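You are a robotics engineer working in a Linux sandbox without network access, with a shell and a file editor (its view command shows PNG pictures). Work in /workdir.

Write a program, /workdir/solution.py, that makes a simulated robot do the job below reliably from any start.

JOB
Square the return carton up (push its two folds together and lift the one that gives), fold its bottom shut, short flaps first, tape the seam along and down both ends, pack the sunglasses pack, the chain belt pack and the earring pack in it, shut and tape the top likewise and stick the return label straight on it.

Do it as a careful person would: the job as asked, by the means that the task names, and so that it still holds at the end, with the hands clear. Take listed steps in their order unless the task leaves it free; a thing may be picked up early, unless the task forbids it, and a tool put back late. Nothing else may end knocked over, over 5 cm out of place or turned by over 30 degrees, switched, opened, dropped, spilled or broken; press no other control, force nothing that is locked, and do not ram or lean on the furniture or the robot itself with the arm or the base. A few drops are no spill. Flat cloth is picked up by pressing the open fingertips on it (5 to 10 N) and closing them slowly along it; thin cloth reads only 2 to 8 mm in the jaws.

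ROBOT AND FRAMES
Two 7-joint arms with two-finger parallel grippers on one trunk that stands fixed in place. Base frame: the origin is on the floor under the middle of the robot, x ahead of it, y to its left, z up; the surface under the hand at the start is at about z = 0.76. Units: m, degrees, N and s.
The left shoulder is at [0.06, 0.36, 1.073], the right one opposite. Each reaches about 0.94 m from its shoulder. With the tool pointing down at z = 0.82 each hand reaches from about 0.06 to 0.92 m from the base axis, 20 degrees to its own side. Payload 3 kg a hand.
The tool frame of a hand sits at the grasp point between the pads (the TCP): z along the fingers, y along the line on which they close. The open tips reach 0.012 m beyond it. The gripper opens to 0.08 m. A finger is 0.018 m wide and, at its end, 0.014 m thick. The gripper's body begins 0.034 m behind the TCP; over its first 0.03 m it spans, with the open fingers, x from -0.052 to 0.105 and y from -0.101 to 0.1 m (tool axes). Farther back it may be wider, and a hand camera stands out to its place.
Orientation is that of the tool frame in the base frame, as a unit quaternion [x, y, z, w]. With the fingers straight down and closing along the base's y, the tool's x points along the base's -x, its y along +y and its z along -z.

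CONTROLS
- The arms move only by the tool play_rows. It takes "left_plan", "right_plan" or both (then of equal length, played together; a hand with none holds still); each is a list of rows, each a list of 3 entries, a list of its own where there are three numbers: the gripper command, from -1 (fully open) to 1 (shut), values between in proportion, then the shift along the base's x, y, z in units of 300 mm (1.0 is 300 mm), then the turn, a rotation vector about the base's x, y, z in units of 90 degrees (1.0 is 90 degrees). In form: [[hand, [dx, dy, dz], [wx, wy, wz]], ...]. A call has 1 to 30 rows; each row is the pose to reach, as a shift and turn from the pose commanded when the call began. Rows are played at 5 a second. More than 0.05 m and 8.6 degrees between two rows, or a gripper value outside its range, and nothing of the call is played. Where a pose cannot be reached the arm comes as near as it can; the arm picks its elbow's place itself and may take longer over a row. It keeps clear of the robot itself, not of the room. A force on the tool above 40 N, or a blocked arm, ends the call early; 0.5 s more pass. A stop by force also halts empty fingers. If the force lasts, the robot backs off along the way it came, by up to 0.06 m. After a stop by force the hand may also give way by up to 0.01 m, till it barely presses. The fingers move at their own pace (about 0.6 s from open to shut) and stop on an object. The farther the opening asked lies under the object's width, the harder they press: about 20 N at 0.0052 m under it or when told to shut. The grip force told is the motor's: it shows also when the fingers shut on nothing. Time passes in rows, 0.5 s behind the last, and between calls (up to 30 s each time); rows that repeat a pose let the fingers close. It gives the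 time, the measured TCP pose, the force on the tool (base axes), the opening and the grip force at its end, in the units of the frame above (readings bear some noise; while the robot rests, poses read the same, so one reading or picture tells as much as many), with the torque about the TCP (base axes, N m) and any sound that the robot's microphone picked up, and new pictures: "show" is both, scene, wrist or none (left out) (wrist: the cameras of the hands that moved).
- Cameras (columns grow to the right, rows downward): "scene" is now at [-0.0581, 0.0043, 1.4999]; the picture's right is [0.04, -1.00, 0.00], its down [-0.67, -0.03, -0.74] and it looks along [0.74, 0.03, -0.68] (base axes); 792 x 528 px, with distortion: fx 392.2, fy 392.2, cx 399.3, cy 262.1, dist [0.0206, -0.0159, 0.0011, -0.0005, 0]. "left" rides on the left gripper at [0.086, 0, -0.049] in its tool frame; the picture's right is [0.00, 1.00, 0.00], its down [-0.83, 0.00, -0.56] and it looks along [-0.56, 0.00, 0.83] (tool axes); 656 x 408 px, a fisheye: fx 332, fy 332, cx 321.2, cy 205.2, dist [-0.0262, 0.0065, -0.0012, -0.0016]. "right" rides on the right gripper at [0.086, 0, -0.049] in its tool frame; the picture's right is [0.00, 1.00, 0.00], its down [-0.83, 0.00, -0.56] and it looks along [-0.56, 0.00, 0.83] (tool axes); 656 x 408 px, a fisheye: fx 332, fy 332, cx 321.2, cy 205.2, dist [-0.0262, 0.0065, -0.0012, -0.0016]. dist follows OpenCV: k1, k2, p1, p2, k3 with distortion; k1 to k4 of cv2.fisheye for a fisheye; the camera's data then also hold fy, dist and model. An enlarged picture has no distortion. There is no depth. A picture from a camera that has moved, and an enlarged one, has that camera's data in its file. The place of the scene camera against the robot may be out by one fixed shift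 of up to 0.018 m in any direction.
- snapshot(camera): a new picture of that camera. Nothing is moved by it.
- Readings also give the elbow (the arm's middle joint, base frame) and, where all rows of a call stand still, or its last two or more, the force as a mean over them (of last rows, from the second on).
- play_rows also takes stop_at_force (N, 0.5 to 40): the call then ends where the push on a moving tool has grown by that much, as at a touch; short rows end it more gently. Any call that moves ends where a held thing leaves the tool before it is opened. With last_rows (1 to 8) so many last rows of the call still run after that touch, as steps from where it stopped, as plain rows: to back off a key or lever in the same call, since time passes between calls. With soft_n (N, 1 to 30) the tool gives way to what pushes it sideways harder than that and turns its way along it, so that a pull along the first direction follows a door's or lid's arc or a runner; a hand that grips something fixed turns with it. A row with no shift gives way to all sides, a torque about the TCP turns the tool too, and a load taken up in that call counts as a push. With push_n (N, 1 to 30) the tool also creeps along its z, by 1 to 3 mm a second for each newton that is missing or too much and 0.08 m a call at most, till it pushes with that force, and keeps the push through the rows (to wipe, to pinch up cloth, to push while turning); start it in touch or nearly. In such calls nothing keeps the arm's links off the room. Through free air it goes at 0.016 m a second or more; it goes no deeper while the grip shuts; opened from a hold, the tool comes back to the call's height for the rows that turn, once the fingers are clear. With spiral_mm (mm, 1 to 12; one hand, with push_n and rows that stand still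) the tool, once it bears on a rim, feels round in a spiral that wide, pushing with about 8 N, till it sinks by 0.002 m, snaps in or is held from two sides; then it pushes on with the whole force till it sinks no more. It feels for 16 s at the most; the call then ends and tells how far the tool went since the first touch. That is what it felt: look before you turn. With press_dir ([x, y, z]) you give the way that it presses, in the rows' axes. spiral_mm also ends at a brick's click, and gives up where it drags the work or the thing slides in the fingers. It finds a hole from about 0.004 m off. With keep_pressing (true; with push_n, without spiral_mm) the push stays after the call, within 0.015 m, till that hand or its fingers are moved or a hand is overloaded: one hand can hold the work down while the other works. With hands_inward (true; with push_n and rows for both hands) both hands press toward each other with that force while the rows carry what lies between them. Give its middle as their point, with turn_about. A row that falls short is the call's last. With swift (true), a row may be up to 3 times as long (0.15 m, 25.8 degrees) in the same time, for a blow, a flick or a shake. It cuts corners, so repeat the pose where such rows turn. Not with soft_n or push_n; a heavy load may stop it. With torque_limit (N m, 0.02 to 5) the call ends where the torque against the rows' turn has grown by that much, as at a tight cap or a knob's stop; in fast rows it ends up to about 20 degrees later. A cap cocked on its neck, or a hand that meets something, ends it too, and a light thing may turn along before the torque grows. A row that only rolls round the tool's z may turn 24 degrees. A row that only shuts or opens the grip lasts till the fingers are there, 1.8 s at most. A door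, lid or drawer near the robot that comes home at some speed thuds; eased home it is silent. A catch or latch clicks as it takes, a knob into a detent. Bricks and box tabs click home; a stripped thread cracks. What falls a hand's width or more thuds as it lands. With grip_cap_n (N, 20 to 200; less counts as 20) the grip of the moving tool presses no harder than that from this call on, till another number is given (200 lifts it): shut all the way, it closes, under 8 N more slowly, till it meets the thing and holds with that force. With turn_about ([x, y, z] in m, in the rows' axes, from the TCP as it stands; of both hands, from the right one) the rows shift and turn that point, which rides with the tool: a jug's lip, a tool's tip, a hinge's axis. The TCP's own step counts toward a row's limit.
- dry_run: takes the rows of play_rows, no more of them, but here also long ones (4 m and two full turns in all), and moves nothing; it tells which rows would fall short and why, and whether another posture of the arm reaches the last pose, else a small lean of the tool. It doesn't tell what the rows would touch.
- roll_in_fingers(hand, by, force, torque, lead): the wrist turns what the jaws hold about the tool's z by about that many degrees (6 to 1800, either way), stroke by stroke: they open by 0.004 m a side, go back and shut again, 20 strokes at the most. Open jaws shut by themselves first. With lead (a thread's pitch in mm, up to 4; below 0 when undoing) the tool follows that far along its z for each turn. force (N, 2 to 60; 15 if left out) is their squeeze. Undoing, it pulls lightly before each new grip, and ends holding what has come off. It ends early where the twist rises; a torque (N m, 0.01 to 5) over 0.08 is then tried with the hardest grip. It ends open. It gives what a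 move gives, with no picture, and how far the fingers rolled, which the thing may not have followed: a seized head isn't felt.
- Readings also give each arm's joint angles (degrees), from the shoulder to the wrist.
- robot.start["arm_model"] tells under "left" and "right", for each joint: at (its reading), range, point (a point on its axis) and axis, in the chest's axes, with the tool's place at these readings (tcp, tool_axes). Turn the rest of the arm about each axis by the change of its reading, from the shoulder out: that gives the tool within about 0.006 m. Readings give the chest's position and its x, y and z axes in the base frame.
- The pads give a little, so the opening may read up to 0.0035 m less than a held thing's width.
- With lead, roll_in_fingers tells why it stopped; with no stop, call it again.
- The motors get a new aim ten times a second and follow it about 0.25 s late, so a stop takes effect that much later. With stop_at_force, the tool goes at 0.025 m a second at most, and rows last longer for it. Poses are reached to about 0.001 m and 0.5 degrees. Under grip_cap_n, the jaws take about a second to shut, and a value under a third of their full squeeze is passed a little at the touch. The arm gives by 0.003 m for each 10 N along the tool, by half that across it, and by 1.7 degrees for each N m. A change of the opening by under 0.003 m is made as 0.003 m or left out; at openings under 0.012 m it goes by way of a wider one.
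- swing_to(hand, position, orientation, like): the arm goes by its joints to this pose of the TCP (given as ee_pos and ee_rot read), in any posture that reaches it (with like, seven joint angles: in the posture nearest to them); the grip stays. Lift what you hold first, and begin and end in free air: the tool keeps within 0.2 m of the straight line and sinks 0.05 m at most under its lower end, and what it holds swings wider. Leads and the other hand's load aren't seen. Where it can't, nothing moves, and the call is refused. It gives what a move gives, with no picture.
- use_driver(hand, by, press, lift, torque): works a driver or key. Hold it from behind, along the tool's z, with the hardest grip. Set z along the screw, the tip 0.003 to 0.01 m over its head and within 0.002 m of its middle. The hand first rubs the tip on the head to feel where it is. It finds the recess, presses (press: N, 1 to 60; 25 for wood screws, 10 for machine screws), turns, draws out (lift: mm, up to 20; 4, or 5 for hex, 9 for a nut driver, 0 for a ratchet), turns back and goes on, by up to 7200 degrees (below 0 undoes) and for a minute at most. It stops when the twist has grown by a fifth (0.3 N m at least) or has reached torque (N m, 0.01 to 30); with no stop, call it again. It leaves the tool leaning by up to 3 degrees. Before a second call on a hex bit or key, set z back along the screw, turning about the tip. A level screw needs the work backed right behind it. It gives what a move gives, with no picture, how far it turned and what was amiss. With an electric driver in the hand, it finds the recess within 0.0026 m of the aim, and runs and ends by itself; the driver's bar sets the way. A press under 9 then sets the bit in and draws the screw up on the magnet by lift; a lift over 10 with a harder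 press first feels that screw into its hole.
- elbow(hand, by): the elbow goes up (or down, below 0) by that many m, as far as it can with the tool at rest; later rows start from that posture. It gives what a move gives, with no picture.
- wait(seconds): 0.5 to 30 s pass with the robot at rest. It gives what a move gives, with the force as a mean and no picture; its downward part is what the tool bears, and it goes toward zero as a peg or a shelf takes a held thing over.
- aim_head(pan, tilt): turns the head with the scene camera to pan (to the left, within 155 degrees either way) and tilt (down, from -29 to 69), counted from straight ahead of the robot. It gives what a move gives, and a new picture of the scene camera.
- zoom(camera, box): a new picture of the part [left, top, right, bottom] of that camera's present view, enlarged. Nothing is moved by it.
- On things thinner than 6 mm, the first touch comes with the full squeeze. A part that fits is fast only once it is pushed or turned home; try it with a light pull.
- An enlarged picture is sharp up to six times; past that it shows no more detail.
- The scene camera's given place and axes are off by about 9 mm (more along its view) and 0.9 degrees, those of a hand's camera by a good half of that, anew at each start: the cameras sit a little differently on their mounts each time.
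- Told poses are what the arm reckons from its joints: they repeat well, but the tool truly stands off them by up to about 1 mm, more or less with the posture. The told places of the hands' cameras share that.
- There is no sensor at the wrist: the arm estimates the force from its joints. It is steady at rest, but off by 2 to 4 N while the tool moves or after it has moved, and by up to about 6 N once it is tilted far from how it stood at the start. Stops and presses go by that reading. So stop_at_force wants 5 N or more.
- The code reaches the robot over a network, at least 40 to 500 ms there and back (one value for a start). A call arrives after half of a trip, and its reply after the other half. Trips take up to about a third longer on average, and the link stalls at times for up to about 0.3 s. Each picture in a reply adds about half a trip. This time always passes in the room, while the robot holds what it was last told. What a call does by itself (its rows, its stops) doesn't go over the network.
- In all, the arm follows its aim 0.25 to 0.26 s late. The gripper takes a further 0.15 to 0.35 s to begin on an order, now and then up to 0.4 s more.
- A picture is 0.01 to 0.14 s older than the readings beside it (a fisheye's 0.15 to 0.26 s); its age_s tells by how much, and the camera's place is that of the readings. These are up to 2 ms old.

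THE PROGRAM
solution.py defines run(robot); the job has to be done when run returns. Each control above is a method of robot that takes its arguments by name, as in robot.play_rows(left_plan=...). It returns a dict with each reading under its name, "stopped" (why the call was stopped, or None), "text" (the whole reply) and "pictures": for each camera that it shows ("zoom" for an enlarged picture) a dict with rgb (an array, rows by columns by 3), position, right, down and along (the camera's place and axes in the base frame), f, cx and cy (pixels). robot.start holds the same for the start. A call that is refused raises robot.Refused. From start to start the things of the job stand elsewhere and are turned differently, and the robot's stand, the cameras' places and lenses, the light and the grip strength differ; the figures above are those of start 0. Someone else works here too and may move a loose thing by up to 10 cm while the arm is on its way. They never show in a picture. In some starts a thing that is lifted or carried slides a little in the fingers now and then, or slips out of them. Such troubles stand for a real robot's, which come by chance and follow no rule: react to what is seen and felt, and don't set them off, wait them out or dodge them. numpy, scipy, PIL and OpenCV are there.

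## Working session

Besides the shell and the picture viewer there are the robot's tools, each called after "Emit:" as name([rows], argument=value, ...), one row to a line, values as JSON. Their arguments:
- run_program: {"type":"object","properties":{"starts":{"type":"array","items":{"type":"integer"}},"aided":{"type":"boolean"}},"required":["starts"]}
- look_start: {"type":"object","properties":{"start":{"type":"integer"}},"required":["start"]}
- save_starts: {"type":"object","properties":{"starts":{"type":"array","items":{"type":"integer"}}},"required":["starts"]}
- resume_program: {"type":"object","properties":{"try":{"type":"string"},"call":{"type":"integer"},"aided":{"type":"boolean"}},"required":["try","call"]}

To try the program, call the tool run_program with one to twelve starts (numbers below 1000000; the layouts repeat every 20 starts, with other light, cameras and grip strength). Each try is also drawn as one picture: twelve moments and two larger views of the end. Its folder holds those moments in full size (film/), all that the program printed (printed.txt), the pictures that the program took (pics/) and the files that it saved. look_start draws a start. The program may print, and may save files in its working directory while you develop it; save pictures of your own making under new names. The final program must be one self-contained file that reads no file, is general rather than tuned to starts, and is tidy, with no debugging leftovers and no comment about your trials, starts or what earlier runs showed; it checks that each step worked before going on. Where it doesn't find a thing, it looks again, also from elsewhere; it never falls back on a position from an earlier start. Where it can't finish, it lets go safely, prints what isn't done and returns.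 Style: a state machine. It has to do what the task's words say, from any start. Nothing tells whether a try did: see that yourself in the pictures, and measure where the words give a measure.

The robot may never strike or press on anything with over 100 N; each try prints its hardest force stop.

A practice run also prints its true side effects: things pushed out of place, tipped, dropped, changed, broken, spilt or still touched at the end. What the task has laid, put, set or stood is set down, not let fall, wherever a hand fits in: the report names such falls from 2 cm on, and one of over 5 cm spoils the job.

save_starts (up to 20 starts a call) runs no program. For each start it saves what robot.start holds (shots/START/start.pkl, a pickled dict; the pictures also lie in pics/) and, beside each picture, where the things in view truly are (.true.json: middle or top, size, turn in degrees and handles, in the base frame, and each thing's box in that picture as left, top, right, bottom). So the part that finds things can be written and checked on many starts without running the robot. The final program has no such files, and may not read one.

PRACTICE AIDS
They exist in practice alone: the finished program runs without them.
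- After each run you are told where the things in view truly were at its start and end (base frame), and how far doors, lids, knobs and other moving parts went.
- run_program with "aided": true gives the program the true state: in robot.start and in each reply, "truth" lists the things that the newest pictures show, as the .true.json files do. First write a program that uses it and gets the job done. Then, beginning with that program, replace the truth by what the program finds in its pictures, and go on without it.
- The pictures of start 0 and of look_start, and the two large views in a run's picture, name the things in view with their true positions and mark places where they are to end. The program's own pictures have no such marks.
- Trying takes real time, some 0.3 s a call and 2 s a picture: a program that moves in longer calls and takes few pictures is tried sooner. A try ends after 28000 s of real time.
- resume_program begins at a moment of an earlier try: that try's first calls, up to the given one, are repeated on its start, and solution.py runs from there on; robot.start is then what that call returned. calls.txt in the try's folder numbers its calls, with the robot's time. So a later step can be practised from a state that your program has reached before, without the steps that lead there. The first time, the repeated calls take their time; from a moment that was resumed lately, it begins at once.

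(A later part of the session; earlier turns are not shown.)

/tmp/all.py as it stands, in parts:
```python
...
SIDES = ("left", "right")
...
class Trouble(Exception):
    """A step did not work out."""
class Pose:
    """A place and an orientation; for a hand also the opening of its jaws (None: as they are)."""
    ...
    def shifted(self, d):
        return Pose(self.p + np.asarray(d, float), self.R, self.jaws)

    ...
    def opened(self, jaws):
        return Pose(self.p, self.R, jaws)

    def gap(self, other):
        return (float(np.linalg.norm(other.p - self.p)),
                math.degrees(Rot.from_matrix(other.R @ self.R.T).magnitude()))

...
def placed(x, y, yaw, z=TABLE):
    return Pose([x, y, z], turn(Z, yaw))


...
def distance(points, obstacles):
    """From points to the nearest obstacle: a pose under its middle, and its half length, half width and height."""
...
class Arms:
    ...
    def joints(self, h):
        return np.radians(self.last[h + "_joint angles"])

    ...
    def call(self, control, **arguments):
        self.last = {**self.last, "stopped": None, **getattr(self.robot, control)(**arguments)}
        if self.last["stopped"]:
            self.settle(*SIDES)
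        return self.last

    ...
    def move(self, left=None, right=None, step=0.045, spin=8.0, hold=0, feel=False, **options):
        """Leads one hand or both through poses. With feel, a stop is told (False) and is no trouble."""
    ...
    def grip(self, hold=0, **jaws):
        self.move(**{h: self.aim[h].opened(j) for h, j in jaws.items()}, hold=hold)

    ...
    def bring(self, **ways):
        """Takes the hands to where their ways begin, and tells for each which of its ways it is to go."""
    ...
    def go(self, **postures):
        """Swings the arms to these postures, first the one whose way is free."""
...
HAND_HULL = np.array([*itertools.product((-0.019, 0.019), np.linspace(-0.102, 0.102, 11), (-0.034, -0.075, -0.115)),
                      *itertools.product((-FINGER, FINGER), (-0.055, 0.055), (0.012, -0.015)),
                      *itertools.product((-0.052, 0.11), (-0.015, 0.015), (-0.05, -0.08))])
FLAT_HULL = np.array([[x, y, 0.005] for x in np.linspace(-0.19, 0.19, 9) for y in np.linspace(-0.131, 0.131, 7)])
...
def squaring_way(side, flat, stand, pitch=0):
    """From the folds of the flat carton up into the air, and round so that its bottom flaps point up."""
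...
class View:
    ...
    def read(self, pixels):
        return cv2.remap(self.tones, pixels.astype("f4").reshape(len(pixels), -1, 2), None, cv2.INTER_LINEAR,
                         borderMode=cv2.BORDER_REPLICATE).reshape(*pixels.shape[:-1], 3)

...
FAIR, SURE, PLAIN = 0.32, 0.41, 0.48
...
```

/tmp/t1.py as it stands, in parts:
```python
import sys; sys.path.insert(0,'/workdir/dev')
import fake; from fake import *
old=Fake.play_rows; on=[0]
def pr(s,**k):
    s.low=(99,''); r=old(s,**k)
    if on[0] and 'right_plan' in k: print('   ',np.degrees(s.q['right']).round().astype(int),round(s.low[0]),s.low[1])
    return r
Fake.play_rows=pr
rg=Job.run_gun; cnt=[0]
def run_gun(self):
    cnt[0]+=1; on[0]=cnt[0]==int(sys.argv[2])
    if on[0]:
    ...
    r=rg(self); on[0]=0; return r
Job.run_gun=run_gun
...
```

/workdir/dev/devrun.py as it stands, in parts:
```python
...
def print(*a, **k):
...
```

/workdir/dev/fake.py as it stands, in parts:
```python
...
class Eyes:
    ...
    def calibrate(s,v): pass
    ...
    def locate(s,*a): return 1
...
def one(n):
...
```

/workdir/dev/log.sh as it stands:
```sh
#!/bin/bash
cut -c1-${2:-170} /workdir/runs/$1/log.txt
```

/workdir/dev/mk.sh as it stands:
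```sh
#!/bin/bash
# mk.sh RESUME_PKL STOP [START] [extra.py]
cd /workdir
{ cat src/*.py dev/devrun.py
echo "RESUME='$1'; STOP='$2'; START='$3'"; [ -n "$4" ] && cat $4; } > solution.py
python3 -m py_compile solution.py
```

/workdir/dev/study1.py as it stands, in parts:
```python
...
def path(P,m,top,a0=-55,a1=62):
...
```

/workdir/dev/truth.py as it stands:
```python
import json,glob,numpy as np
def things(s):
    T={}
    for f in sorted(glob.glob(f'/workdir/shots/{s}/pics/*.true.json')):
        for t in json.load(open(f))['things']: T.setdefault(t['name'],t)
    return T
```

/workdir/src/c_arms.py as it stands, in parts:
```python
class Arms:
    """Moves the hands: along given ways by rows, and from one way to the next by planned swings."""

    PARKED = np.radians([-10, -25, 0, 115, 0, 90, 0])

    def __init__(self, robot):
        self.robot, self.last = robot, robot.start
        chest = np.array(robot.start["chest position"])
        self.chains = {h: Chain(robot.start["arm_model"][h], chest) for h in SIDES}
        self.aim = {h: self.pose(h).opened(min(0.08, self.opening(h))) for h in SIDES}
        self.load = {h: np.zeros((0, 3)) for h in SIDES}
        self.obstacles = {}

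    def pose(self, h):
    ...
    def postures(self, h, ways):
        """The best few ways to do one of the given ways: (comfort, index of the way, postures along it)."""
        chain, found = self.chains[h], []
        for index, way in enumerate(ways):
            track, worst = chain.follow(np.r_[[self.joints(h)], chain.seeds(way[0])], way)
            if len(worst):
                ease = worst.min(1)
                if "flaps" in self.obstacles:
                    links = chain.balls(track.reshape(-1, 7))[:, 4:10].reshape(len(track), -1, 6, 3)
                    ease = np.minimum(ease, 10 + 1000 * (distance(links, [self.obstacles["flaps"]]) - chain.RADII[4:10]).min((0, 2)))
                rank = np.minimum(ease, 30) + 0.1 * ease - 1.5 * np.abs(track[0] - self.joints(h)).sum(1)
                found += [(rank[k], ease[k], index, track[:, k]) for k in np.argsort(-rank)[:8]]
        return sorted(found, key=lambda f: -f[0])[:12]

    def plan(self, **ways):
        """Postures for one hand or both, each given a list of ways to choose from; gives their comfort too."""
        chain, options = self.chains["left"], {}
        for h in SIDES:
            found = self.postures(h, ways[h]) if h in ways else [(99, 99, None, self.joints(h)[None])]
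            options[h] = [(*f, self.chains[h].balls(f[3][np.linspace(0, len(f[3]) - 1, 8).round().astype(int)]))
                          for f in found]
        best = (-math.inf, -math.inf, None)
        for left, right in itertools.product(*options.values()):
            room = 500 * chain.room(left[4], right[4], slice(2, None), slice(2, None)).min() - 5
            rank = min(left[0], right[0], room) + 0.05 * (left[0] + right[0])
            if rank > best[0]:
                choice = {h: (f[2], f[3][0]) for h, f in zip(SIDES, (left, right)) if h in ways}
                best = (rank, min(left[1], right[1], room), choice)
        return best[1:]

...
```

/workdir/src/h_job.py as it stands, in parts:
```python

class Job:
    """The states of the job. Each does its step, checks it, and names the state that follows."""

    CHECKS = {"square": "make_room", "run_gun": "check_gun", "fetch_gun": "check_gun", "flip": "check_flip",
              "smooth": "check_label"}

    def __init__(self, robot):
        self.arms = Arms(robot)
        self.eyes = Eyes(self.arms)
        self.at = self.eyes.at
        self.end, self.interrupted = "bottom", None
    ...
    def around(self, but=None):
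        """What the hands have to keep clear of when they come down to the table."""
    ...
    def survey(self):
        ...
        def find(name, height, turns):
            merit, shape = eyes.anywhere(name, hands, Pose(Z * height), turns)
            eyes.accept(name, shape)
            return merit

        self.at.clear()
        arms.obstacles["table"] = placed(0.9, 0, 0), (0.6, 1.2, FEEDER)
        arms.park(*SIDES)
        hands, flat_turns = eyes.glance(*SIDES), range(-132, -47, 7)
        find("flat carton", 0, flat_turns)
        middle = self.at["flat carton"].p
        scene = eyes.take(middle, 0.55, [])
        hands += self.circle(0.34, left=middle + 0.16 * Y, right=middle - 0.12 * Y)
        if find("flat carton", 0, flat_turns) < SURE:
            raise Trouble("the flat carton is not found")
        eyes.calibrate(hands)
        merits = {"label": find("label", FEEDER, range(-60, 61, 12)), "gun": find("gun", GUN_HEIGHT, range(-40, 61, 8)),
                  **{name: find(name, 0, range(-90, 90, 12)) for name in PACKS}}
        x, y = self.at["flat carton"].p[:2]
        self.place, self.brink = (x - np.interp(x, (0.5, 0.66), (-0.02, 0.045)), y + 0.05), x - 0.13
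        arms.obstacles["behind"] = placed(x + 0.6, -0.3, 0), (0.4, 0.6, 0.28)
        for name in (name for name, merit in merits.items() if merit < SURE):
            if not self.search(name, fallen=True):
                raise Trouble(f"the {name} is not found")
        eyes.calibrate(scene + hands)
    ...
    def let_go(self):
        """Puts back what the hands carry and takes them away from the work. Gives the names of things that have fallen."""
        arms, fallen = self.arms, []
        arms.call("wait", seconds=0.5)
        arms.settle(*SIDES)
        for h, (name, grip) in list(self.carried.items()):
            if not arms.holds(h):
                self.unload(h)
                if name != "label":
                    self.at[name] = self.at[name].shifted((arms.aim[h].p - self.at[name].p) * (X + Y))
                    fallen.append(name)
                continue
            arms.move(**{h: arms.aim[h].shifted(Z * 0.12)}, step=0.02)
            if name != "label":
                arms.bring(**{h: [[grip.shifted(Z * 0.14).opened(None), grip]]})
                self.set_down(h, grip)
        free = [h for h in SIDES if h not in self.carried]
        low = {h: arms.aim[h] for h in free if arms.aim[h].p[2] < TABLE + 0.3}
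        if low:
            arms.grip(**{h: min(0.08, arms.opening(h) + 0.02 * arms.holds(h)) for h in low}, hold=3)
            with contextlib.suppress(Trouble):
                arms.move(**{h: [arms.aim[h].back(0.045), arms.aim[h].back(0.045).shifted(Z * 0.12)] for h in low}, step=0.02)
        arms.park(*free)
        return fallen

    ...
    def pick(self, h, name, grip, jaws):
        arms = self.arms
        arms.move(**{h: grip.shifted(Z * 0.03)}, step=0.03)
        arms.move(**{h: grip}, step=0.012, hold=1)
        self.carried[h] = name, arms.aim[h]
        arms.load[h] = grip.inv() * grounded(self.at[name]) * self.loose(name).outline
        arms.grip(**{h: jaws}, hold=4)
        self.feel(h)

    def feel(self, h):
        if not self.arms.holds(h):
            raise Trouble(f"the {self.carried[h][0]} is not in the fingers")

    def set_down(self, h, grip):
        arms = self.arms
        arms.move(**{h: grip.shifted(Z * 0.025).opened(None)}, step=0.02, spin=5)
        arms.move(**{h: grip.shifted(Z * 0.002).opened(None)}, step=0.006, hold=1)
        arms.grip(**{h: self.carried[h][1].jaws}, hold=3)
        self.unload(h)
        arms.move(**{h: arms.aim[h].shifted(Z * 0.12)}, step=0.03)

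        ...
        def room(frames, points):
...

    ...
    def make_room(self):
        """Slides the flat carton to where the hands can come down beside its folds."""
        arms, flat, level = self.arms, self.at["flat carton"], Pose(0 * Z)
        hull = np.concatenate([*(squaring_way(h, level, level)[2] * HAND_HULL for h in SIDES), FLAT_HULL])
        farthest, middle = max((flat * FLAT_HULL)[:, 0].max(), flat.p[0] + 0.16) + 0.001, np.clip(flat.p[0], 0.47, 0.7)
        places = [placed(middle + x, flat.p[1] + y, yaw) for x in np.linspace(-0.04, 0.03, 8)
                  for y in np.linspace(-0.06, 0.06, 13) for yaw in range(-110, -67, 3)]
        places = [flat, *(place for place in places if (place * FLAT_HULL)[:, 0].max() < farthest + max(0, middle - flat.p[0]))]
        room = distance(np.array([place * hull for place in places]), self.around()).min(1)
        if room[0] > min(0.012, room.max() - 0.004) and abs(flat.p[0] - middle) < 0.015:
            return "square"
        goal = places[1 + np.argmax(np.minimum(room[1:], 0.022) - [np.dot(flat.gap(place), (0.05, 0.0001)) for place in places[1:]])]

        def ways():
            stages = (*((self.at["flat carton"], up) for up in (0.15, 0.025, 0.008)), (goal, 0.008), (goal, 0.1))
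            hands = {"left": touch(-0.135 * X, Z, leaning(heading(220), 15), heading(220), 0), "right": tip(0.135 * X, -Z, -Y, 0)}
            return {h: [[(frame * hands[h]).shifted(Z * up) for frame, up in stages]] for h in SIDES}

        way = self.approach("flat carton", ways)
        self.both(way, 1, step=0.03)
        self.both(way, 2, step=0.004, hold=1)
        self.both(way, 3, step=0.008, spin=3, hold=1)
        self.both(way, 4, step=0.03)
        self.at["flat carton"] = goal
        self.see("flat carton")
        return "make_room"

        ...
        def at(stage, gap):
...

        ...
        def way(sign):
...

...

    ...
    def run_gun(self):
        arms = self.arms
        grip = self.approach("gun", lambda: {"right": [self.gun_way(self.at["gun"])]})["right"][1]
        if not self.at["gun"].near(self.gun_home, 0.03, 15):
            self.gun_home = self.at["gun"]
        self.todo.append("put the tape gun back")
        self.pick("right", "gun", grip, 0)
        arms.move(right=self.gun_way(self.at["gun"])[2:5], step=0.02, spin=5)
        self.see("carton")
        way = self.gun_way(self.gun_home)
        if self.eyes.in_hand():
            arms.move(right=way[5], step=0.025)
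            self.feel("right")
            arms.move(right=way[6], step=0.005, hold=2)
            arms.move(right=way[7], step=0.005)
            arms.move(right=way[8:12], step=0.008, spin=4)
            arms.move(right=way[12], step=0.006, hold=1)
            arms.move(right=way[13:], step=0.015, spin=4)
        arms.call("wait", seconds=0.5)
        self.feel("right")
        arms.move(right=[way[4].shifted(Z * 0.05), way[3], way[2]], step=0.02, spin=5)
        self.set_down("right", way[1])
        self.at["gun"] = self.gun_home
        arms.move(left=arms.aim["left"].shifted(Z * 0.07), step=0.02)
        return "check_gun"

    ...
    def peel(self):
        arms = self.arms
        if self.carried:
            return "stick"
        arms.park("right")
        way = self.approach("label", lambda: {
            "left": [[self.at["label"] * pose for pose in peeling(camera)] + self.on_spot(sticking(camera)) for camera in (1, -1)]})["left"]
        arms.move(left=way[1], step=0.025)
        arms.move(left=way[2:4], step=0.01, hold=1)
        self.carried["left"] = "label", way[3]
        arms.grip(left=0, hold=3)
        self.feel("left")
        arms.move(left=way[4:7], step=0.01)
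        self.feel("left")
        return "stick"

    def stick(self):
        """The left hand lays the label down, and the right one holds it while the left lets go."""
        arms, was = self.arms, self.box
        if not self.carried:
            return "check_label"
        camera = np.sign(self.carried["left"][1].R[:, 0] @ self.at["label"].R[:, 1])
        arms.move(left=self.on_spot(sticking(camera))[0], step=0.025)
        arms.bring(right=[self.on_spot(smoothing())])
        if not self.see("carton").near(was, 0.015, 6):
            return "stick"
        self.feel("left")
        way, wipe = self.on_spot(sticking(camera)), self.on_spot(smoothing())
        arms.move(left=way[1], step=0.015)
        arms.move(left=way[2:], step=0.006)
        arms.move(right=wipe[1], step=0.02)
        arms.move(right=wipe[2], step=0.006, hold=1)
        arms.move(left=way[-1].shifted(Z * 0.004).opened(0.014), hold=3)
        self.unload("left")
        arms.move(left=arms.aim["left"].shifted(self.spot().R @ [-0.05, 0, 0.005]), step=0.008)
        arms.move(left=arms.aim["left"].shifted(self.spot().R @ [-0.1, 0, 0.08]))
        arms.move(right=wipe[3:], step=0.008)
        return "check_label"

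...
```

```bash
cd /workdir; python3 - <<'EOF'
def sub(f,a,b):
    s=open(f).read(); assert s.count(a)==1,(f,a,s.count(a)); open(f,'w').write(s.replace(a,b))
J='src/h_job.py'
sub(J,'''        if room[0] > min(0.012, room.max() - 0.004) and abs(flat.p[0] - middle) < 0.015:
            return "square"
        goal = places[1 + np.argmax(np.minimum(room[1:], 0.022) - [np.dot(flat.gap(place), (0.05, 0.0001)) for place in places[1:]])]
''','''        k = 1 + np.argmax(np.minimum(room[1:], 0.022) - [np.dot(flat.gap(place), (0.05, 0.0001)) for place in places[1:]])
        if room[0] > min(0.012, room[k] - 0.004) and abs(flat.p[0] - middle) < 0.015:
            return "square"
''')
sub(J,'''(goal, 0.008), (goal, 0.1))
            hands = {"left"''','''(places[k], 0.008), (places[k], 0.1))
            hands = {"left"''')
sub(J,'self.at["flat carton"] = goal\n','self.at["flat carton"] = places[k]\n')
sub(J,'''        if find("flat carton", 0, flat_turns) < SURE:
            raise Trouble("the flat carton is not found")
        eyes.calibrate(hands)
''','''        find("flat carton", 0, flat_turns)
        eyes.calibrate(hands)
        if eyes.locate("flat carton", hands) < SURE:
            raise Trouble("the flat carton is not found")
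''')
sub(J,'''        for h, (name, grip) in list(self.carried.items()):''','''        for h, (name, grip, above) in list(self.carried.items()):''')
sub(J,'''                arms.bring(**{h: [[grip.shifted(Z * 0.14).opened(None), grip]]})
''','''                arms.go(**{h: above})
''')
sub(J,'''        arms = self.arms
        arms.move(**{h: grip.shifted(Z * 0.03)}, step=0.03)
        arms.move(**{h: grip}, step=0.012, hold=1)
        self.carried[h] = name, arms.aim[h]
''','''        """Comes down on a thing and grips it; notes the way back, should it have to be put down again."""
        arms, above = self.arms, self.arms.joints(h)
        arms.move(**{h: grip.shifted(Z * 0.03)}, step=0.03)
        arms.move(**{h: grip}, step=0.012, hold=1)
        self.carried[h] = Carried(name, arms.aim[h], above)
''')
sub(J,'self.carried[h][0]','self.carried[h].name')
sub(J,'self.carried[h][1].jaws','self.carried[h].grip.jaws')
sub(J,'self.carried["left"] = "label", way[3]','self.carried["left"] = Carried("label", way[3], None)')
sub(J,'self.carried["left"][1].R','self.carried["left"].grip.R')
sub(J,'''

class Job:''','''

Carried = collections.namedtuple("Carried", "name grip above")


class Job:''')
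sub(J,'''        arms.call("wait", seconds=0.5)
        self.feel("right")
        arms.move(right=[way[4].shifted(Z * 0.05), way[3], way[2]], step=0.02, spin=5)
        self.set_down("right", way[1])
''','''        self.feel("right")
        arms.go(right=self.carried["right"].above)
        self.set_down("right", way[1])
''')
sub(J,'''        arms = self.arms
        arms.move(**{h: grip.shifted(Z * 0.025).opened(None)}, step=0.02, spin=5)
''','''        arms = self.arms
        self.feel(h)
        arms.move(**{h: grip.shifted(Z * 0.025).opened(None)}, step=0.02, spin=5)
''')
EOF
dev/mk.sh "" ""; export OMP_NUM_THREADS=1;  (LOW=5 timeout 900 python3 dev/fake.py 1 2 3 5 8 12 15 > /tmp/fake.txt 2>&1 &) ; sleep 100; cat /tmp/fake.txt
```

```text
 1 t=983 n=389 s=46 cpu=19 run_gun.b 3r6 | run_gun.b 3r6 | stick.t 1arms
 2 t=939 n=365 s=44 cpu=18 run_gun.b -16rb | stick.t 1arms
 3 t=941 n=563 s=80 cpu=53 
 5 t=1002 n=394 s=45 cpu=19 run_gun.b 4r6 | run_gun.b 4r6 | stick.t 1arms
 8 t=953 n=377 s=44 cpu=19 hold_shut.b 3l6 | hold_shut.b 5lb | run_gun.b 1lJ | stick.t 1arms
12 t=947 n=368 s=45 cpu=19 run_gun.b 0rb | run_gun.b 0rb | stick.t 1arms
15 t=941 n=371 s=44 cpu=18 run_gun.b 5r6 | run_gun.b -15rb | stick.t 1arms
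```

```bash
cd /workdir; export OMP_NUM_THREADS=1; (LOW=-99 python3 /tmp/t1.py 8 2 > /tmp/o1.txt &) ; LOW=-99 python3 /tmp/t1.py 2 2; sleep 3; cat /tmp/o1.txt; cat > /tmp/t2.py <<'EOF'
import sys; sys.path.insert(0,'/workdir/dev')
import fake; from fake import *
mr=Job.make_room; c=[0]
def m(self):
    f=self.at['flat carton']; level=Pose(0*Z); hull = np.concatenate([*(squaring_way(h, level, level)[2] * HAND_HULL for h in SIDES), FLAT_HULL])
    print(f.p.round(3),round(f.yaw),distance(f*hull,self.around()).min()); c[0]+=1
    return mr(self) if c[0]<5 else None
Job.make_room=m
one(3)
EOF
python3 /tmp/t2.py
```

```text
-9 0 [-146  -34  128  119   79   34   96] [-104   21  109  125   77   25  -61]
-10 0 [-149  -32  131  119   77   32   97] [-103   22  109  125   76   24  -61]
-12 6 [ 21  27 -37 120  70  27  99] [ 26  -6 -29 124  90  41 -63]
-13 5 [ 27  30 -44 119  74  30  98] [ 38  -7 -40 124  89  39 -63]
-14 5 [ 30  31 -48 119  76  32  97] [ 44  -8 -46 124  88  38 -63]
-15 4 [ 31  32 -49 119  77  32  97] [ 47  -8 -48 124  88  38 -63]
    [-145  -35  127  119   79   35   96] 18 rJ
    [-151  -45  134  115   94   35   86] 13 rJ
    [-152  -50  135  113  100   36   83] 12 rJ
    [-150  -52  132  113  101   38   84] 13 rJ
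    [-131  -33  112  122  117   41   15] 16 rJ
    [-146  -45  111  111  119   92  -64] 18 rJ
    [-143  -47  115  117  124   91  -70] 19 rJ
    [-139  -46  114  120  125   90  -71] 22 rJ
    [-134  -42  108  120  122   89  -66] 23 lb
    [-94 -47  79 130 118  67 -79] 23 lb
    [-74 -53  75 137 123  58 -72] -16 rb
    [-93 -35  74 126 111  73 -58] -9 rb
    [-151  -47  134  114   96   35   85] 13 rJ
    [-150  -51  133  113  100   37   83] 13 rJ
    [-149  -52  131  113  101   39   84] 14 rJ
    [-139  -40  119  118   84   41   95] 17 rJ
 2 t=939 n=365 s=44 cpu=21 
4 15 [  8  17 -36 131  69  27  85] [ 11 -16 -30 133  78  52 -63]
1 13 [ 13  18 -41 131  71  28  84] [ 18 -18 -36 133  76  50 -63]
0 11 [-11  14 -16 132  62  22  89] [-13 -14  -9 133  82  58 -64]
-4 6 [-21  14  -5 132  59  20  91] [-25 -14   3 133  84  60 -65]
-5 5 [-24  14  -3 132  58  20  91] [-28 -14   5 133  84  61 -65]
-5 8 [ 23  22 -52 130  75  33  82] [ 32 -22 -48 134  72  44 -61]
    [  8  17 -36 131  69  27  85] 5 lb
    [  2  30 -29 126  89  27  68] 5 lb
    [  1  35 -27 124  94  28  64] 5 lb
    [  1  35 -27 124  94  28  64] 5 lb
    [  3   8 -32 130 103  33   0] 5 lb
    [ -7  24 -33 112  92  84 -72] 5 lb
    [ -6  25 -31 119  96  81 -81] 5 lb
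    [ -4  23 -31 122  96  80 -82] 5 lb
    [ -3  16 -32 123  93  78 -77] 5 lb
    [  8 -14 -23 139  86  37 -93] 5 lb
    [ 14 -24 -12 148  98  24 -95] 5 lb
    [  8 -16 -28 133  79  53 -64] 5 lb
    [  2  31 -29 126  90  27  68] 5 lb
    [  1  34 -28 124  94  28  64] 5 lb
    [  1  34 -28 124  94  28  64] 5 lb
    [  8  17 -36 131  68  27  86] 5 lb
 8 t=953 n=377 s=44 cpu=21 
[ 0.477 -0.216  0.76 ] -64 -0.01602638662666673
[ 0.447 -0.176  0.76 ] -68 0.02342358700313084
[ 0.45  -0.176  0.76 ] -68 0.02299002476887778
[ 0.45  -0.176  0.76 ] -68 0.02299002476887778
[ 0.45  -0.176  0.76 ] -68 0.02299002476887778
```

```bash
cd /workdir; python3 - <<'EOF'
def sub(f,a,b):
    s=open(f).read(); assert s.count(a)==1,(f,a,s.count(a)); open(f,'w').write(s.replace(a,b))
J='src/h_job.py'
s=open(J).read(); a=s.index('        farthest, middle ='); b=s.index('        room = distance(np.array([place * hull')
s=s[:a]+'''        farthest = max((flat * FLAT_HULL)[:, 0].max(), flat.p[0] + 0.16, 0.63) + 0.001
        places = [placed(x, flat.p[1] + y, yaw) for x in np.clip(flat.p[0] + np.linspace(-0.04, 0.03, 8), 0.44, 0.7)
                  for y in np.linspace(-0.06, 0.06, 13) for yaw in range(-110, -67, 3)]
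        places = [flat, *(place for place in places if (place * FLAT_HULL)[:, 0].max() < farthest)]
'''+s[b:]
s=s.replace('and abs(flat.p[0] - middle) < 0.015:','and 0.43 < flat.p[0] < 0.71:')
open(J,'w').write(s)
C='src/c_arms.py'
sub(C,'rank = np.minimum(ease, 30) + 0.1 * ease - 1.5','rank = np.interp(ease, *self.WORTH) - 1.5')
sub(C,'rank = min(left[0], right[0], room) + 0.05','rank = min(left[0], right[0], np.interp(room, *self.WORTH)) + 0.05')
sub(C,'''115, 0, 90, 0])
''','''115, 0, 90, 0])
    WORTH = (-190, 10, 30, 60), (-590, 11, 33, 36)
''')
EOF
dev/mk.sh "" ""; export OMP_NUM_THREADS=1;  LOW=5 timeout 560 python3 dev/fake.py
```

```text
 0 t=923 n=359 s=44 cpu=21 stick.t 1arms
 1 t=984 n=389 s=46 cpu=23 run_gun.b 3r6 | run_gun.b 3r6 | stick.t 1arms
 2 t=940 n=366 s=44 cpu=22 stick.t 1arms
 3 t=968 n=385 s=44 cpu=22 run_gun.b 5lJ | run_gun.b 5lJ | stick.t 1arms
 4 t=896 n=351 s=42 cpu=18 stick.t 1arms
 5 t=1004 n=393 s=45 cpu=19 run_gun.b 4r6 | run_gun.b 4r6 | stick.t 1arms
 6 t=930 n=367 s=43 cpu=18 stick.t 1arms
 7 t=934 n=365 s=43 cpu=18 stick.t 1arms
 8 t=947 n=371 s=44 cpu=19 stick.t 1arms
 9 t=970 n=382 s=45 cpu=19 stick.t 1arms
10 t=919 n=358 s=44 cpu=19 stick.t 1arms
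11 t=930 n=368 s=44 cpu=19 stick.t 1arms
12 t=947 n=368 s=45 cpu=19 run_gun.b 0rb | run_gun.b 0rb | stick.t 1arms
13 t=952 n=371 s=44 cpu=19 stick.t 1arms
14 t=957 n=374 s=45 cpu=18 stick.t 1arms
15 t=942 n=372 s=44 cpu=18 run_gun.b 5r6 | run_gun.b 5r6 | stick.t 1arms
16 t=936 n=366 s=43 cpu=17 stick.t 1arms
17 t=955 n=379 s=45 cpu=19 spread.t 4arms | stick.t 1arms
18 t=922 n=362 s=43 cpu=18 stick.t 1arms
19 t=937 n=372 s=45 cpu=19 stick.t 1arms
```

Emit:
run_program(starts=[21,0,25], aided=true)

```text
start 21: the program ran to its end; ended at 1251 s after 558 calls; force stops 0; side effects: none; picture: runs/058_start21/film.png
truly, at the start (base frame, m): return carton middle [0.624, -0.085, 0.762], turned -96.0 degrees; sunglasses pack middle [0.677, 0.113, 0.78], turned -74.0 degrees; return carton inside top [0.58, -0.081, 0.843], turned -96.0 degrees; chain belt pack middle [0.511, 0.087, 0.778], turned -94.0 degrees; earring pack middle [0.581, 0.265, 0.774], turned -17.0 degrees; return label middle [0.696, 0.246, 0.835], turned -89.0 degrees; return carton back bottom flap middle [0.518, -0.235, 0.771], turned to 0.0 degrees (shut 90.0, open 0.0); return carton front bottom flap middle [0.534, -0.076, 0.762], turned to 0.0 degrees (shut 90.0, open 0.0); return carton back wall middle [0.609, -0.244, 0.771], turned to 178.0 degrees (shut 90.0, open 0.0); return carton left bottom flap middle [0.54, -0.046, 0.768], turned to 0.0 degrees (shut 90.0, open 0.0); return carton right bottom flap middle [0.519, -0.266, 0.765], turned to -0.0 degrees (shut 90.0, open 0.0); return carton left wall middle [0.627, -0.055, 0.768], turned to 2.0 degrees (shut 90.0, open 0.0); return carton back top flap middle [0.7, -0.253, 0.771], turned to 0.0 degrees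 (shut 90.0, open 0.0); return carton front top flap middle [0.715, -0.094, 0.762], turned to 0.0 degrees (shut 90.0, open 0.0); return carton left top flap middle [0.714, -0.063, 0.768], turned to 0.0 degrees (shut 90.0, open 0.0); label feeder middle [0.722, 0.247, 0.797], turned -89.0 degrees
truly, at the end (base frame, m): return carton middle [0.516, -0.136, 0.891], turned -67.0 degrees; sunglasses pack middle [0.677, 0.113, 0.78], turned -74.0 degrees; return carton inside top [0.592, -0.104, 0.936], turned -67.0 degrees; chain belt pack middle [0.511, 0.087, 0.778], turned -94.0 degrees; earring pack middle [0.581, 0.265, 0.774], turned -17.0 degrees; return label middle [0.696, 0.246, 0.835], turned -89.0 degrees; return carton right bottom flap middle [0.62, -0.169, 0.938], turned to 90.0 degrees (shut 90.0, open 0.0)
truly, parts that move: return carton back bottom flap turns from 90 (shut) to 0 (open) degrees: 0 at the start, -0.4 to 90.3 on the way, 90.3 at the end; return carton front bottom flap turns from 90 (shut) to 0 (open) degrees: 0 at the start, -0.9 to 90.3 on the way, 90.3 at the end; return carton back wall turns from 90 (shut) to 0 (open) degrees: 178 at the start, 85.7 to 178 on the way, 90.1 at the end; return carton left bottom flap turns from 90 (shut) to 0 (open) degrees: 0 at the start, 0 to 91.1 on the way, 90 at the end; return carton right bottom flap turns from 90 (shut) to 0 (open) degrees: -0 at the start, -0 to 91.1 on the way, 90 at the end; return carton left wall turns from 90 (shut) to 0 (open) degrees: 2 at the start, 2 to 94.3 on the way, 89.9 at the end; return carton back top flap turns from 90 (shut) to 0 (open) degrees: 0 at the start, 0 to 2.3 on the way, 1.4 at the end; return carton front top flap turns from 90 (shut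) to 0 (open) degrees: 0 at the start, -1 to 1.3 on the way, -0.1 at the end
Not done: tape the bottom; pack the sunglasses; pack the chain belt; pack the earring; fold the top shut; tape the top;

start 0: the program crashed; ended at 360 s after 167 calls; force stops 0; side effects: return carton front bottom is still touched; picture: runs/058_start0/film.png
truly, at the start (base frame, m): return carton middle [0.703, -0.091, 0.762], turned -103.0 degrees; sunglasses pack middle [0.819, 0.085, 0.78], turned -98.0 degrees; return carton inside top [0.66, -0.081, 0.843], turned -103.0 degrees; chain belt pack middle [0.629, 0.132, 0.778], turned 46.0 degrees; earring pack middle [0.68, 0.278, 0.774], turned 38.0 degrees; return label middle [0.787, 0.259, 0.835], turned -93.0 degrees; return carton back bottom flap middle [0.577, -0.226, 0.771], turned to 0.0 degrees (shut 90.0, open 0.0); return carton right bottom flap middle [0.574, -0.256, 0.765], turned to -0.0 degrees (shut 90.0, open 0.0); return carton back wall middle [0.666, -0.247, 0.771], turned to 178.0 degrees (shut 90.0, open 0.0); return carton front bottom flap middle [0.614, -0.07, 0.762], turned to 0.0 degrees (shut 90.0, open 0.0); return carton left bottom flap middle [0.625, -0.042, 0.768], turned to 0.0 degrees (shut 90.0, open 0.0); return carton left wall middle [0.71, -0.062, 0.768], turned to 2.0 degrees (shut 90.0, open 0.0); return carton back top flap middle [0.755, -0.268, 0.771], turned to 0.0 degrees (shut 90.0, open 0.0); return carton front top flap middle [0.792, -0.112, 0.762], turned to 0.0 degrees (shut 90.0, open 0.0); return carton left top flap middle [0.795, -0.082, 0.768], turned to 0.0 degrees (shut 90.0, open 0.0)
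truly, at the end (base frame, m): return carton middle [0.565, -0.148, 0.891], turned -68.0 degrees; sunglasses pack middle [0.819, 0.085, 0.78], turned -98.0 degrees; return carton inside top [0.641, -0.117, 0.936], turned -68.0 degrees; chain belt pack middle [0.629, 0.132, 0.778], turned 46.0 degrees; return label middle [0.787, 0.259, 0.835], turned -93.0 degrees; return carton left bottom flap middle [0.614, -0.051, 0.938], turned to 89.9 degrees (shut 90.0, open 0.0); return carton left wall middle [0.599, -0.014, 0.891], turned to 89.9 degrees (shut 90.0, open 0.0); return carton front bottom flap middle [0.603, -0.133, 0.942], turned to 90.2 degrees (shut 90.0, open 0.0); return carton back bottom flap middle [0.679, -0.102, 0.942], turned to 90.2 degrees (shut 90.0, open 0.0); blue tape gun middle [0.765, -0.507, 0.789], turned 20.0 degrees; return carton back wall middle [0.717, -0.086, 0.891], turned to 90.1 degrees (shut 90.0, open 0.0); return carton right bottom flap middle [0.668, -0.183, 0.938], turned to 89.9 degrees (shut 90.0, open 0.0); return carton left top flap middle [0.599, -0.014, 0.804], turned to -0.0 degrees (shut 90.0, open 0.0); return carton front top flap middle [0.565, -0.148, 0.8], turned to -0.2 degrees (shut 90.0, open 0.0); return carton back top flap middle [0.716, -0.086, 0.8], turned to 1.0 degrees (shut 90.0, open 0.0); return carton right wall middle [0.683, -0.221, 0.891], turned to 89.9 degrees (shut 90.0, open 0.0)
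truly, parts that move: return carton back bottom flap turns from 90 (shut) to 0 (open) degrees: 0 at the start, -0.8 to 90.3 on the way, 90.2 at the end; return carton right bottom flap turns from 90 (shut) to 0 (open) degrees: -0 at the start, -0 to 90.8 on the way, 89.9 at the end; return carton back wall turns from 90 (shut) to 0 (open) degrees: 178 at the start, 84.6 to 178 on the way, 90.1 at the end; return carton front bottom flap turns from 90 (shut) to 0 (open) degrees: 0 at the start, -1.2 to 90.2 on the way, 90.2 at the end; return carton left bottom flap turns from 90 (shut) to 0 (open) degrees: 0 at the start, 0 to 90.7 on the way, 89.9 at the end; return carton left wall turns from 90 (shut) to 0 (open) degrees: 2 at the start, 2 to 95.4 on the way, 89.9 at the end; return carton back top flap turns from 90 (shut) to 0 (open) degrees: 0 at the start, 0 to 1.6 on the way, 1 at the end; return carton front top flap turns from 90 (shut) to 0 (open) degrees: 0 at the start, -0.2 to 1.3 on the way, -0.2 at the end
Trouble in run_gun: stopped in row 5 (right hand): the held thing left the tool; the commanded pose is now the
Traceback (most recent call last):
  File "solution.py", line 1915, in run
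    _run(R)
    ~~~~^^^
  File "solution.py", line 1814, in run
    state = getattr(job, state if visits[stage] <= PATIENCE else "give_up")()
  File "solution.py", line 1893, in new
    print(f"== {state} call {R.n} t={job.arms.last['time']} rt={_time.time() - _T0:.0f}"); dump(job, state, R.n)
                                                                                           ~~~~^^^^^^^^^^^^^^^^^
  File "solution.py", line 1881, in dump
    with open(f'state_{n}.pkl', 'wb') as f: P(f).dump((state, d, a, e, job.arms.robot.start0))
                                            ~~~~~~~~~^^^^^^^^^^^^^^^^^^^^^^^^^^^^^^^^^^^^^^^^^
_pickle.PicklingError: Can't pickle <class '<run_path>.Carried'>: import of module '<run_path>' failed

start 25: the program crashed; ended at 271 s after 127 calls; force stops 0; side effects: return carton back bottom is still touched; return carton front bottom is still touched; picture: runs/058_start25/film.png
truly, at the start (base frame, m): return carton middle [0.513, -0.127, 0.762], turned -77.0 degrees; sunglasses pack middle [0.629, 0.102, 0.78], turned -91.0 degrees; return carton inside top [0.469, -0.137, 0.843], turned -77.0 degrees; chain belt pack middle [0.461, 0.123, 0.778], turned 66.0 degrees; earring pack middle [0.536, 0.237, 0.774], turned -143.0 degrees; return label middle [0.644, 0.253, 0.835], turned -82.0 degrees; label feeder middle [0.67, 0.257, 0.797], turned -82.0 degrees; return carton back top flap middle [0.637, -0.263, 0.771], turned to 0.0 degrees (shut 90.0, open 0.0); leaflet middle [0.87, -0.15, 0.893], turned -90.0 degrees; return carton back wall middle [0.547, -0.283, 0.771], turned to 178.0 degrees (shut 90.0, open 0.0); return carton front top flap middle [0.602, -0.107, 0.762], turned to 0.0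 degrees (shut 90.0, open 0.0); return carton left top flap middle [0.591, -0.079, 0.768], turned to 0.0 degrees (shut 90.0, open 0.0); return carton left wall middle [0.506, -0.098, 0.768], turned to 2.0 degrees (shut 90.0, open 0.0); return carton back bottom flap middle [0.458, -0.303, 0.771], turned to 0.0 degrees (shut 90.0, open 0.0); blue tape gun middle [0.611, -0.505, 0.789], turned 7.0 degrees; return carton front bottom flap middle [0.423, -0.147, 0.762], turned to 0.0 degrees (shut 90.0, open 0.0)
truly, at the end (base frame, m): return carton middle [0.463, -0.186, 0.891], turned -68.0 degrees; sunglasses pack middle [0.629, 0.102, 0.78], turned -91.0 degrees; return carton inside top [0.539, -0.155, 0.936], turned -68.0 degrees; chain belt pack middle [0.461, 0.123, 0.778], turned 66.0 degrees; earring pack middle [0.536, 0.237, 0.774], turned -143.0 degrees; return label middle [0.644, 0.253, 0.835], turned -82.0 degrees; return carton left bottom flap middle [0.512, -0.089, 0.939], turned to 89.6 degrees (shut 90.0, open 0.0); return carton left wall middle [0.497, -0.052, 0.891], turned to 89.9 degrees (shut 90.0, open 0.0); return carton back bottom flap middle [0.577, -0.14, 0.943], turned to 88.2 degrees (shut 90.0, open 0.0); return carton front bottom flap middle [0.501, -0.171, 0.943], turned to 88.2 degrees (shut 90.0, open 0.0); blue tape gun middle [0.612, -0.506, 0.789], turned 7.0 degrees; return carton back wall middle [0.615, -0.125, 0.891], turned to 90.1 degrees (shut 90.0, open 0.0); return carton right bottom flap middle [0.566, -0.221, 0.939], turned to 89.6 degrees (shut 90.0, open 0.0); return carton left top flap middle [0.497, -0.052, 0.804], turned to 0.0 degrees (shut 90.0, open 0.0); return carton back top flap middle [0.614, -0.125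, 0.8], turned to 1.2 degrees (shut 90.0, open 0.0); return carton front top flap middle [0.464, -0.186, 0.8], turned to 0.8 degrees (shut 90.0, open 0.0)
truly, parts that move: return carton back top flap turns from 90 (shut) to 0 (open) degrees: 0 at the start, -0.6 to 1.2 on the way, 1.2 at the end; return carton back wall turns from 90 (shut) to 0 (open) degrees: 178 at the start, 86 to 178 on the way, 90.1 at the end; return carton front top flap turns from 90 (shut) to 0 (open) degrees: 0 at the start, 0 to 1.5 on the way, 0.8 at the end; return carton left top flap turns from 90 (shut) to 0 (open) degrees: 0 at the start, 0 to 0 on the way, 0 at the end; return carton left wall turns from 90 (shut) to 0 (open) degrees: 2 at the start, 2 to 94 on the way, 89.9 at the end; return carton back bottom flap turns from 90 (shut) to 0 (open) degrees: 0 at the start, -1.3 to 90.3 on the way, 88.2 at the end; return carton front bottom flap turns from 90 (shut) to 0 (open) degrees: 0 at the start, -0.7 to 90.3 on the way, 88.2 at the end; return carton left bottom flap turns from 90 (shut) to 0 (open) degrees: 0 at the start, 0 to 90.6 on the way, 89.6 at the end
Trouble in run_gun: stopped in row 5 (right hand): the held thing left the tool; the commanded pose is now the
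Traceback (most recent call last):
  File "solution.py", line 1915, in run
    _run(R)
    ~~~~^^^
  File "solution.py", line 1814, in run
    state = getattr(job, state if visits[stage] <= PATIENCE else "give_up")()
  File "solution.py", line 1893, in new
    print(f"== {state} call {R.n} t={job.arms.last['time']} rt={_time.time() - _T0:.0f}"); dump(job, state, R.n)
                                                                                           ~~~~^^^^^^^^^^^^^^^^^
  File "solution.py", line 1881, in dump
    with open(f'state_{n}.pkl', 'wb') as f: P(f).dump((state, d, a, e, job.arms.robot.start0))
                                            ~~~~~~~~~^^^^^^^^^^^^^^^^^^^^^^^^^^^^^^^^^^^^^^^^^
_pickle.PicklingError: Can't pickle <class '<run_path>.Carried'>: import of module '<run_path>' failed
```

```bash
cd /workdir; dev/log.sh 058_start21 150 | sed -n '12,75p'; echo; dev/log.sh 058_start0 170 | tail -22; echo;  dev/log.sh 058_start25 170 | tail -9
```

```text
== make_room call 15 t=31.2 rt=135
    21 locate flat carton 0.54 [ 0.617 -0.165] -96 off [0. 0.] 0 err [1.6 0.1] 0.5
    28 locate flat carton 0.53 [ 0.579 -0.224] -95 off [2. 1.] 0 err [ 0.8 -0.4] 0.1
== make_room call 28 t=82.5 rt=192
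== square call 28 t=82.5 rt=192
    38 locate flat carton 0.57 [ 0.578 -0.224] -95 off [-1.  0.] -0 err [ 0.3 -0.3] -0.1
== check_square call 45 t=133.0 rt=261
    48 locate carton 0.56 [ 0.574 -0.117] 70 off [-15.  -2.] -4 [ 3  0  0  0 -2] err [ 0.8 -0.4] 0.3 LW=87
== fold_short call 48 t=133.0 rt=268
    55 locate carton 0.55 [ 0.574 -0.117] 70 off [ 0. -0.] -0 [3 0 0 0 0] err [ 0.9 -0.5] 0.2 LW=87
    61 locate carton 0.55 [ 0.574 -0.118] 69 off [-0. -1.] -1 [ 2 56 57  0  0] err [ 0.9 -1.1] -0.1 LW=88 Lb=56 Rb=57
== fold_long call 61 t=160.5 rt=304
    71 locate carton 0.59 [ 0.575 -0.118] 69 off [0. 0.] 0 [ 2 56 57  0  0] err [ 1.4 -1. ] -0.0 LW=88 Lb=56 Rb=57
    90 locate carton 0.53 [ 0.574 -0.118] 70 off [-1. -0.] 1 [ 1 88 88 42 41] err [0.1 0.3] 0.1 Bb=42 Fb=42 LW=88 Lb=88 Rb=88
== fold_long call 90 t=227.5 rt=434
== align call 90 t=227.5 rt=434
    96 locate carton 0.56 [ 0.574 -0.119] 70 off [-0. -0.] 0 [ 2 88 88 42 42] err [-0.  0.] 0.3 Bb=42 Fb=42 LW=88 Lb=88 Rb=88
    104 locate carton 0.58 [ 0.59  -0.116] 112 off [ 0. -1.] 0 [ 1 88 88 39 39] err [ 0.  -0.7] 0.3 Bb=40 Fb=40 LW=90 Lb=86 Rb=86
== hold_shut call 104 t=257.1 rt=479
    110 locate carton 0.61 [ 0.59  -0.116] 112 off [-0.  0.] -0 [ 1 88 88 40 39] err [-0.1 -0.6] 0.2 Bb=40 Fb=40 LW=90 Lb=86 Rb=86
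== run_gun call 112 t=277.4 rt=506
    118 locate gun 0.58 [ 0.649 -0.524] 16 off [-0. -1.] -0 err [-0.6 -1.1] -0.4
    126 locate carton 0.51 [ 0.59  -0.116] 113 off [-0.  0.] 0 [ 1 88 88 88 88] err [-0.2 -0.2] 0.7 Bb=90 Fb=90 LW=90 Lb=90 Rb=90
    128 in_hand 1 0.49 [ 1.000e-03 -2.000e-03  2.524e+00]
   refused swing_to it found no way there; nothing moved
== check_gun call 141 t=341.1 rt=675
    144 locate gun 0.58 [ 0.652 -0.523] 15 off [2. 0.] -0 err [-1.2 -0.7] 0.3
== check_tape call 144 t=341.1 rt=679
    150 locate carton 0.55 [ 0.59  -0.115] 112 off [-0.  0.] -0 [ 1 88 88 90 90] err [-0.3  0.2] 0.3 Bb=90 Fb=90 LW=90 Lb=90 Rb=90
    150 taped [1 1 0 0 0 0 0] 0.55 [  0.59   -0.115 112.288]
== hold_shut call 150 t=355.3 rt=696
    155 locate carton 0.51 [ 0.589 -0.115] 112 off [-1.  0.] 0 [ 1 88 88 88 88] err [-0.8  0.5] 0.4 Bb=90 Fb=90 LW=90 Lb=90 Rb=90
== run_gun call 157 t=374.6 rt=715
    162 locate gun 0.58 [ 0.652 -0.523] 15 off [-0. -0.] -0 err [-1.3 -0.8] 0.3
    170 locate carton 0.50 [ 0.591 -0.115] 113 off [ 2. -0.] 0 [ 1 88 88 88 88] err [ 0.8 -0.6] 0.5 Bb=90 Fb=90 LW=90 Lb=90 Rb=90
    172 in_hand 1 0.49 [ 0.000e+00 -1.000e-03  1.862e+00]
   refused swing_to it found no way there; nothing moved
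== check_gun call 185 t=439.9 rt=867
    188 locate gun 0.59 [ 0.651 -0.523] 16 off [ 1. -0.] 1 err [-0.2 -0.9] 0.3
== check_tape call 188 t=439.9 rt=871
    194 locate carton 0.56 [ 0.59  -0.113] 112 off [-1.  2.] -0 [ 1 88 88 90 90] err [-0.3  0. ] 0.3 Bb=90 Fb=90 LW=90 Lb=90 Rb=90
    194 taped [1 1 0 0 0 0 0] 0.56 [  0.59   -0.113 112.325]
== hold_shut call 194 t=454.0 rt=889
    199 locate carton 0.54 [ 0.589 -0.114] 113 off [-0. -0.] 0 [ 1 88 88 88 88] err [-0.8 -0.2] 0.6 Bb=90 Fb=90 LW=90 Lb=90 Rb=90
== run_gun call 201 t=473.9 rt=907
    206 locate gun 0.59 [ 0.651 -0.523] 16 off [-0. -0.] -0 err [-0.3 -1. ] 0.2
    214 locate carton 0.47 [ 0.59  -0.114] 113 off [1. 0.] 0 [ 1 88 88 88 88] err [-0.1 -0.1] 0.9 Bb=90 Fb=90 LW=90 Lb=90 Rb=90
    216 in_hand 1 0.48 [-0.000e+00 -2.000e-03  2.142e+00]
   refused swing_to it found no way there; nothing moved
== check_gun call 229 t=538.7 rt=1065
    232 locate gun 0.59 [ 0.651 -0.522] 16 off [1. 1.] 0 err [-0.2 -1.4] -0.1
== check_tape call 232 t=538.7 rt=1069
    238 locate carton 0.55 [ 0.59  -0.113] 113 off [-0.  1.] -0 [ 1 88 88 90 90] err [ 0.3 -1.4] -0.5 Bb=90 Fb=90 LW=90 Lb=90 Rb=90
    238 taped [1 1 0 0 0 0 0] 0.55 [  0.59   -0.113 112.505]
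== hold_shut call 238 t=552.3 rt=1086
    243 locate carton 0.51 [ 0.589 -0.112] 113 off [-0.  0.] 0 [ 1 88 88 88 88] err [-0.2 -1.2] -0.5 Bb=90 Fb=90 LW=90 Lb=90 Rb=90
== run_gun call 245 t=570.8 rt=1106
    250 locate gun 0.59 [ 0.651 -0.522] 16 off [-0. -0.] 0 err [-0.3 -1.4] -0.1
    258 locate carton 0.49 [ 0.591 -0.112] 113 off [2. 0.] 0 [ 1 88 88 88 88] err [ 0.5 -1.2] -0.2 Bb=90 Fb=90 LW=90 Lb=90 Rb=90
    260 in_hand 1 0.49 [ 0.    -0.002  1.785]
   refused swing_to it found no way there; nothing moved
== check_gun call 273 t=636.0 rt=1268
    276 locate gun 0.59 [ 0.652 -0.522] 16 off [2. 1.] -0 err [-1.  -1.3] -0.4
== check_tape call 276 t=636.0 rt=1272

== align call 90 t=205.8 rt=396
    99 locate carton 0.56 [ 0.629 -0.116] 71 off [-0. -0.] 0 [ 2 88 88 41 42] err [ 1.  -0.6] 0.4 Bb=42 Fb=42 LW=88 Lb=88 Rb=88
    107 locate carton 0.58 [ 0.64 -0.12] 113 off [ 0. -0.] 1 [ 1 88 88 38 39] err [ 0.3 -0.2] 0.6 Bb=39 Fb=39 LW=90 Lb=86 Rb=86
== hold_shut call 107 t=237.2 rt=435
    113 locate carton 0.56 [ 0.641 -0.12 ] 113 off [0. 0.] -0 [ 1 88 88 39 39] err [ 0.8 -0.1] 0.5 Bb=39 Fb=39 LW=90 Lb=86 Rb=86
== run_gun call 115 t=255.6 rt=459
    120 locate gun 0.47 [ 0.763 -0.503] 15 off [-1. -1.] 0 err [-0.1 -1.7] -0.4
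    128 locate carton 0.50 [ 0.641 -0.119] 113 off [1. 1.] 0 [ 0 88 88 88 88] err [ 0.6 -0.2] 0.6 Bb=90 Fb=90 LW=90 Lb=90 Rb=90
    130 in_hand 1 0.31 [-1.000e-03 -2.000e-03  1.475e+00]
== check_gun call 142 t=312.1 rt=573
    145 locate gun 0.41 [ 0.766 -0.502] 14 off [ 2. -0.] -0 err [-0.3 -1.8] 0.4
== check_tape call 145 t=312.1 rt=576
    151 locate carton 0.57 [ 0.64  -0.119] 113 off [-1.  0.] 0 [ 1 88 88 90 90] err [ 0.2 -0. ] 0.6 Bb=90 Fb=90 LW=90 Lb=90 Rb=90
    151 taped [1 1 0 0 0 0 0] 0.57 [  0.64   -0.119 112.614]
== hold_shut call 151 t=325.3 rt=595
    156 locate carton 0.54 [ 0.64  -0.118] 113 off [-0.  0.] 0 [ 1 88 88 88 88] err [0.1 0.2] 0.6 Bb=90 Fb=90 LW=90 Lb=90 Rb=90
== run_gun call 158 t=342.7 rt=615
    163 locate gun 0.47 [ 0.766 -0.502] 14 off [0. 0.] -0 err [-0.2 -1.6] 0.3
   ! stopped 167 play_rows stopped in row 5 (right hand): the held thing left the tool; the commanded pose is now the measured one
   at run_gun:1627>move:300
Trouble in run_gun: stopped in row 5 (right hand): the held thing left the tool; the commanded pose is now the measured one
== review call 167 t=359.8 rt=648

    106 locate carton 0.59 [ 0.538 -0.156] 112 off [ 0. -0.] 0 [ 1 88 88 38 38] err [ 0.3 -0.5] 0.2 Bb=39 Fb=39 LW=90 Lb=86 Rb=86
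== hold_shut call 106 t=234.1 rt=434
    114 locate carton 0.60 [ 0.538 -0.156] 112 off [-0.  0.] 0 [ 1 88 88 38 39] err [ 0.2 -0.1] 0.3 Bb=39 Fb=39 LW=90 Lb=86 Rb=86
== run_gun call 116 t=254.9 rt=462
    123 locate gun 0.60 [ 0.61  -0.505] 7 off [-1. -1.] -0 err [-1.2 -0.1] 0.0
   ! stopped 127 play_rows stopped in row 5 (right hand): the held thing left the tool; the commanded pose is now the measured one
   at run_gun:1627>move:300
Trouble in run_gun: stopped in row 5 (right hand): the held thing left the tool; the commanded pose is now the measured one
== review call 127 t=271.4 rt=499
```

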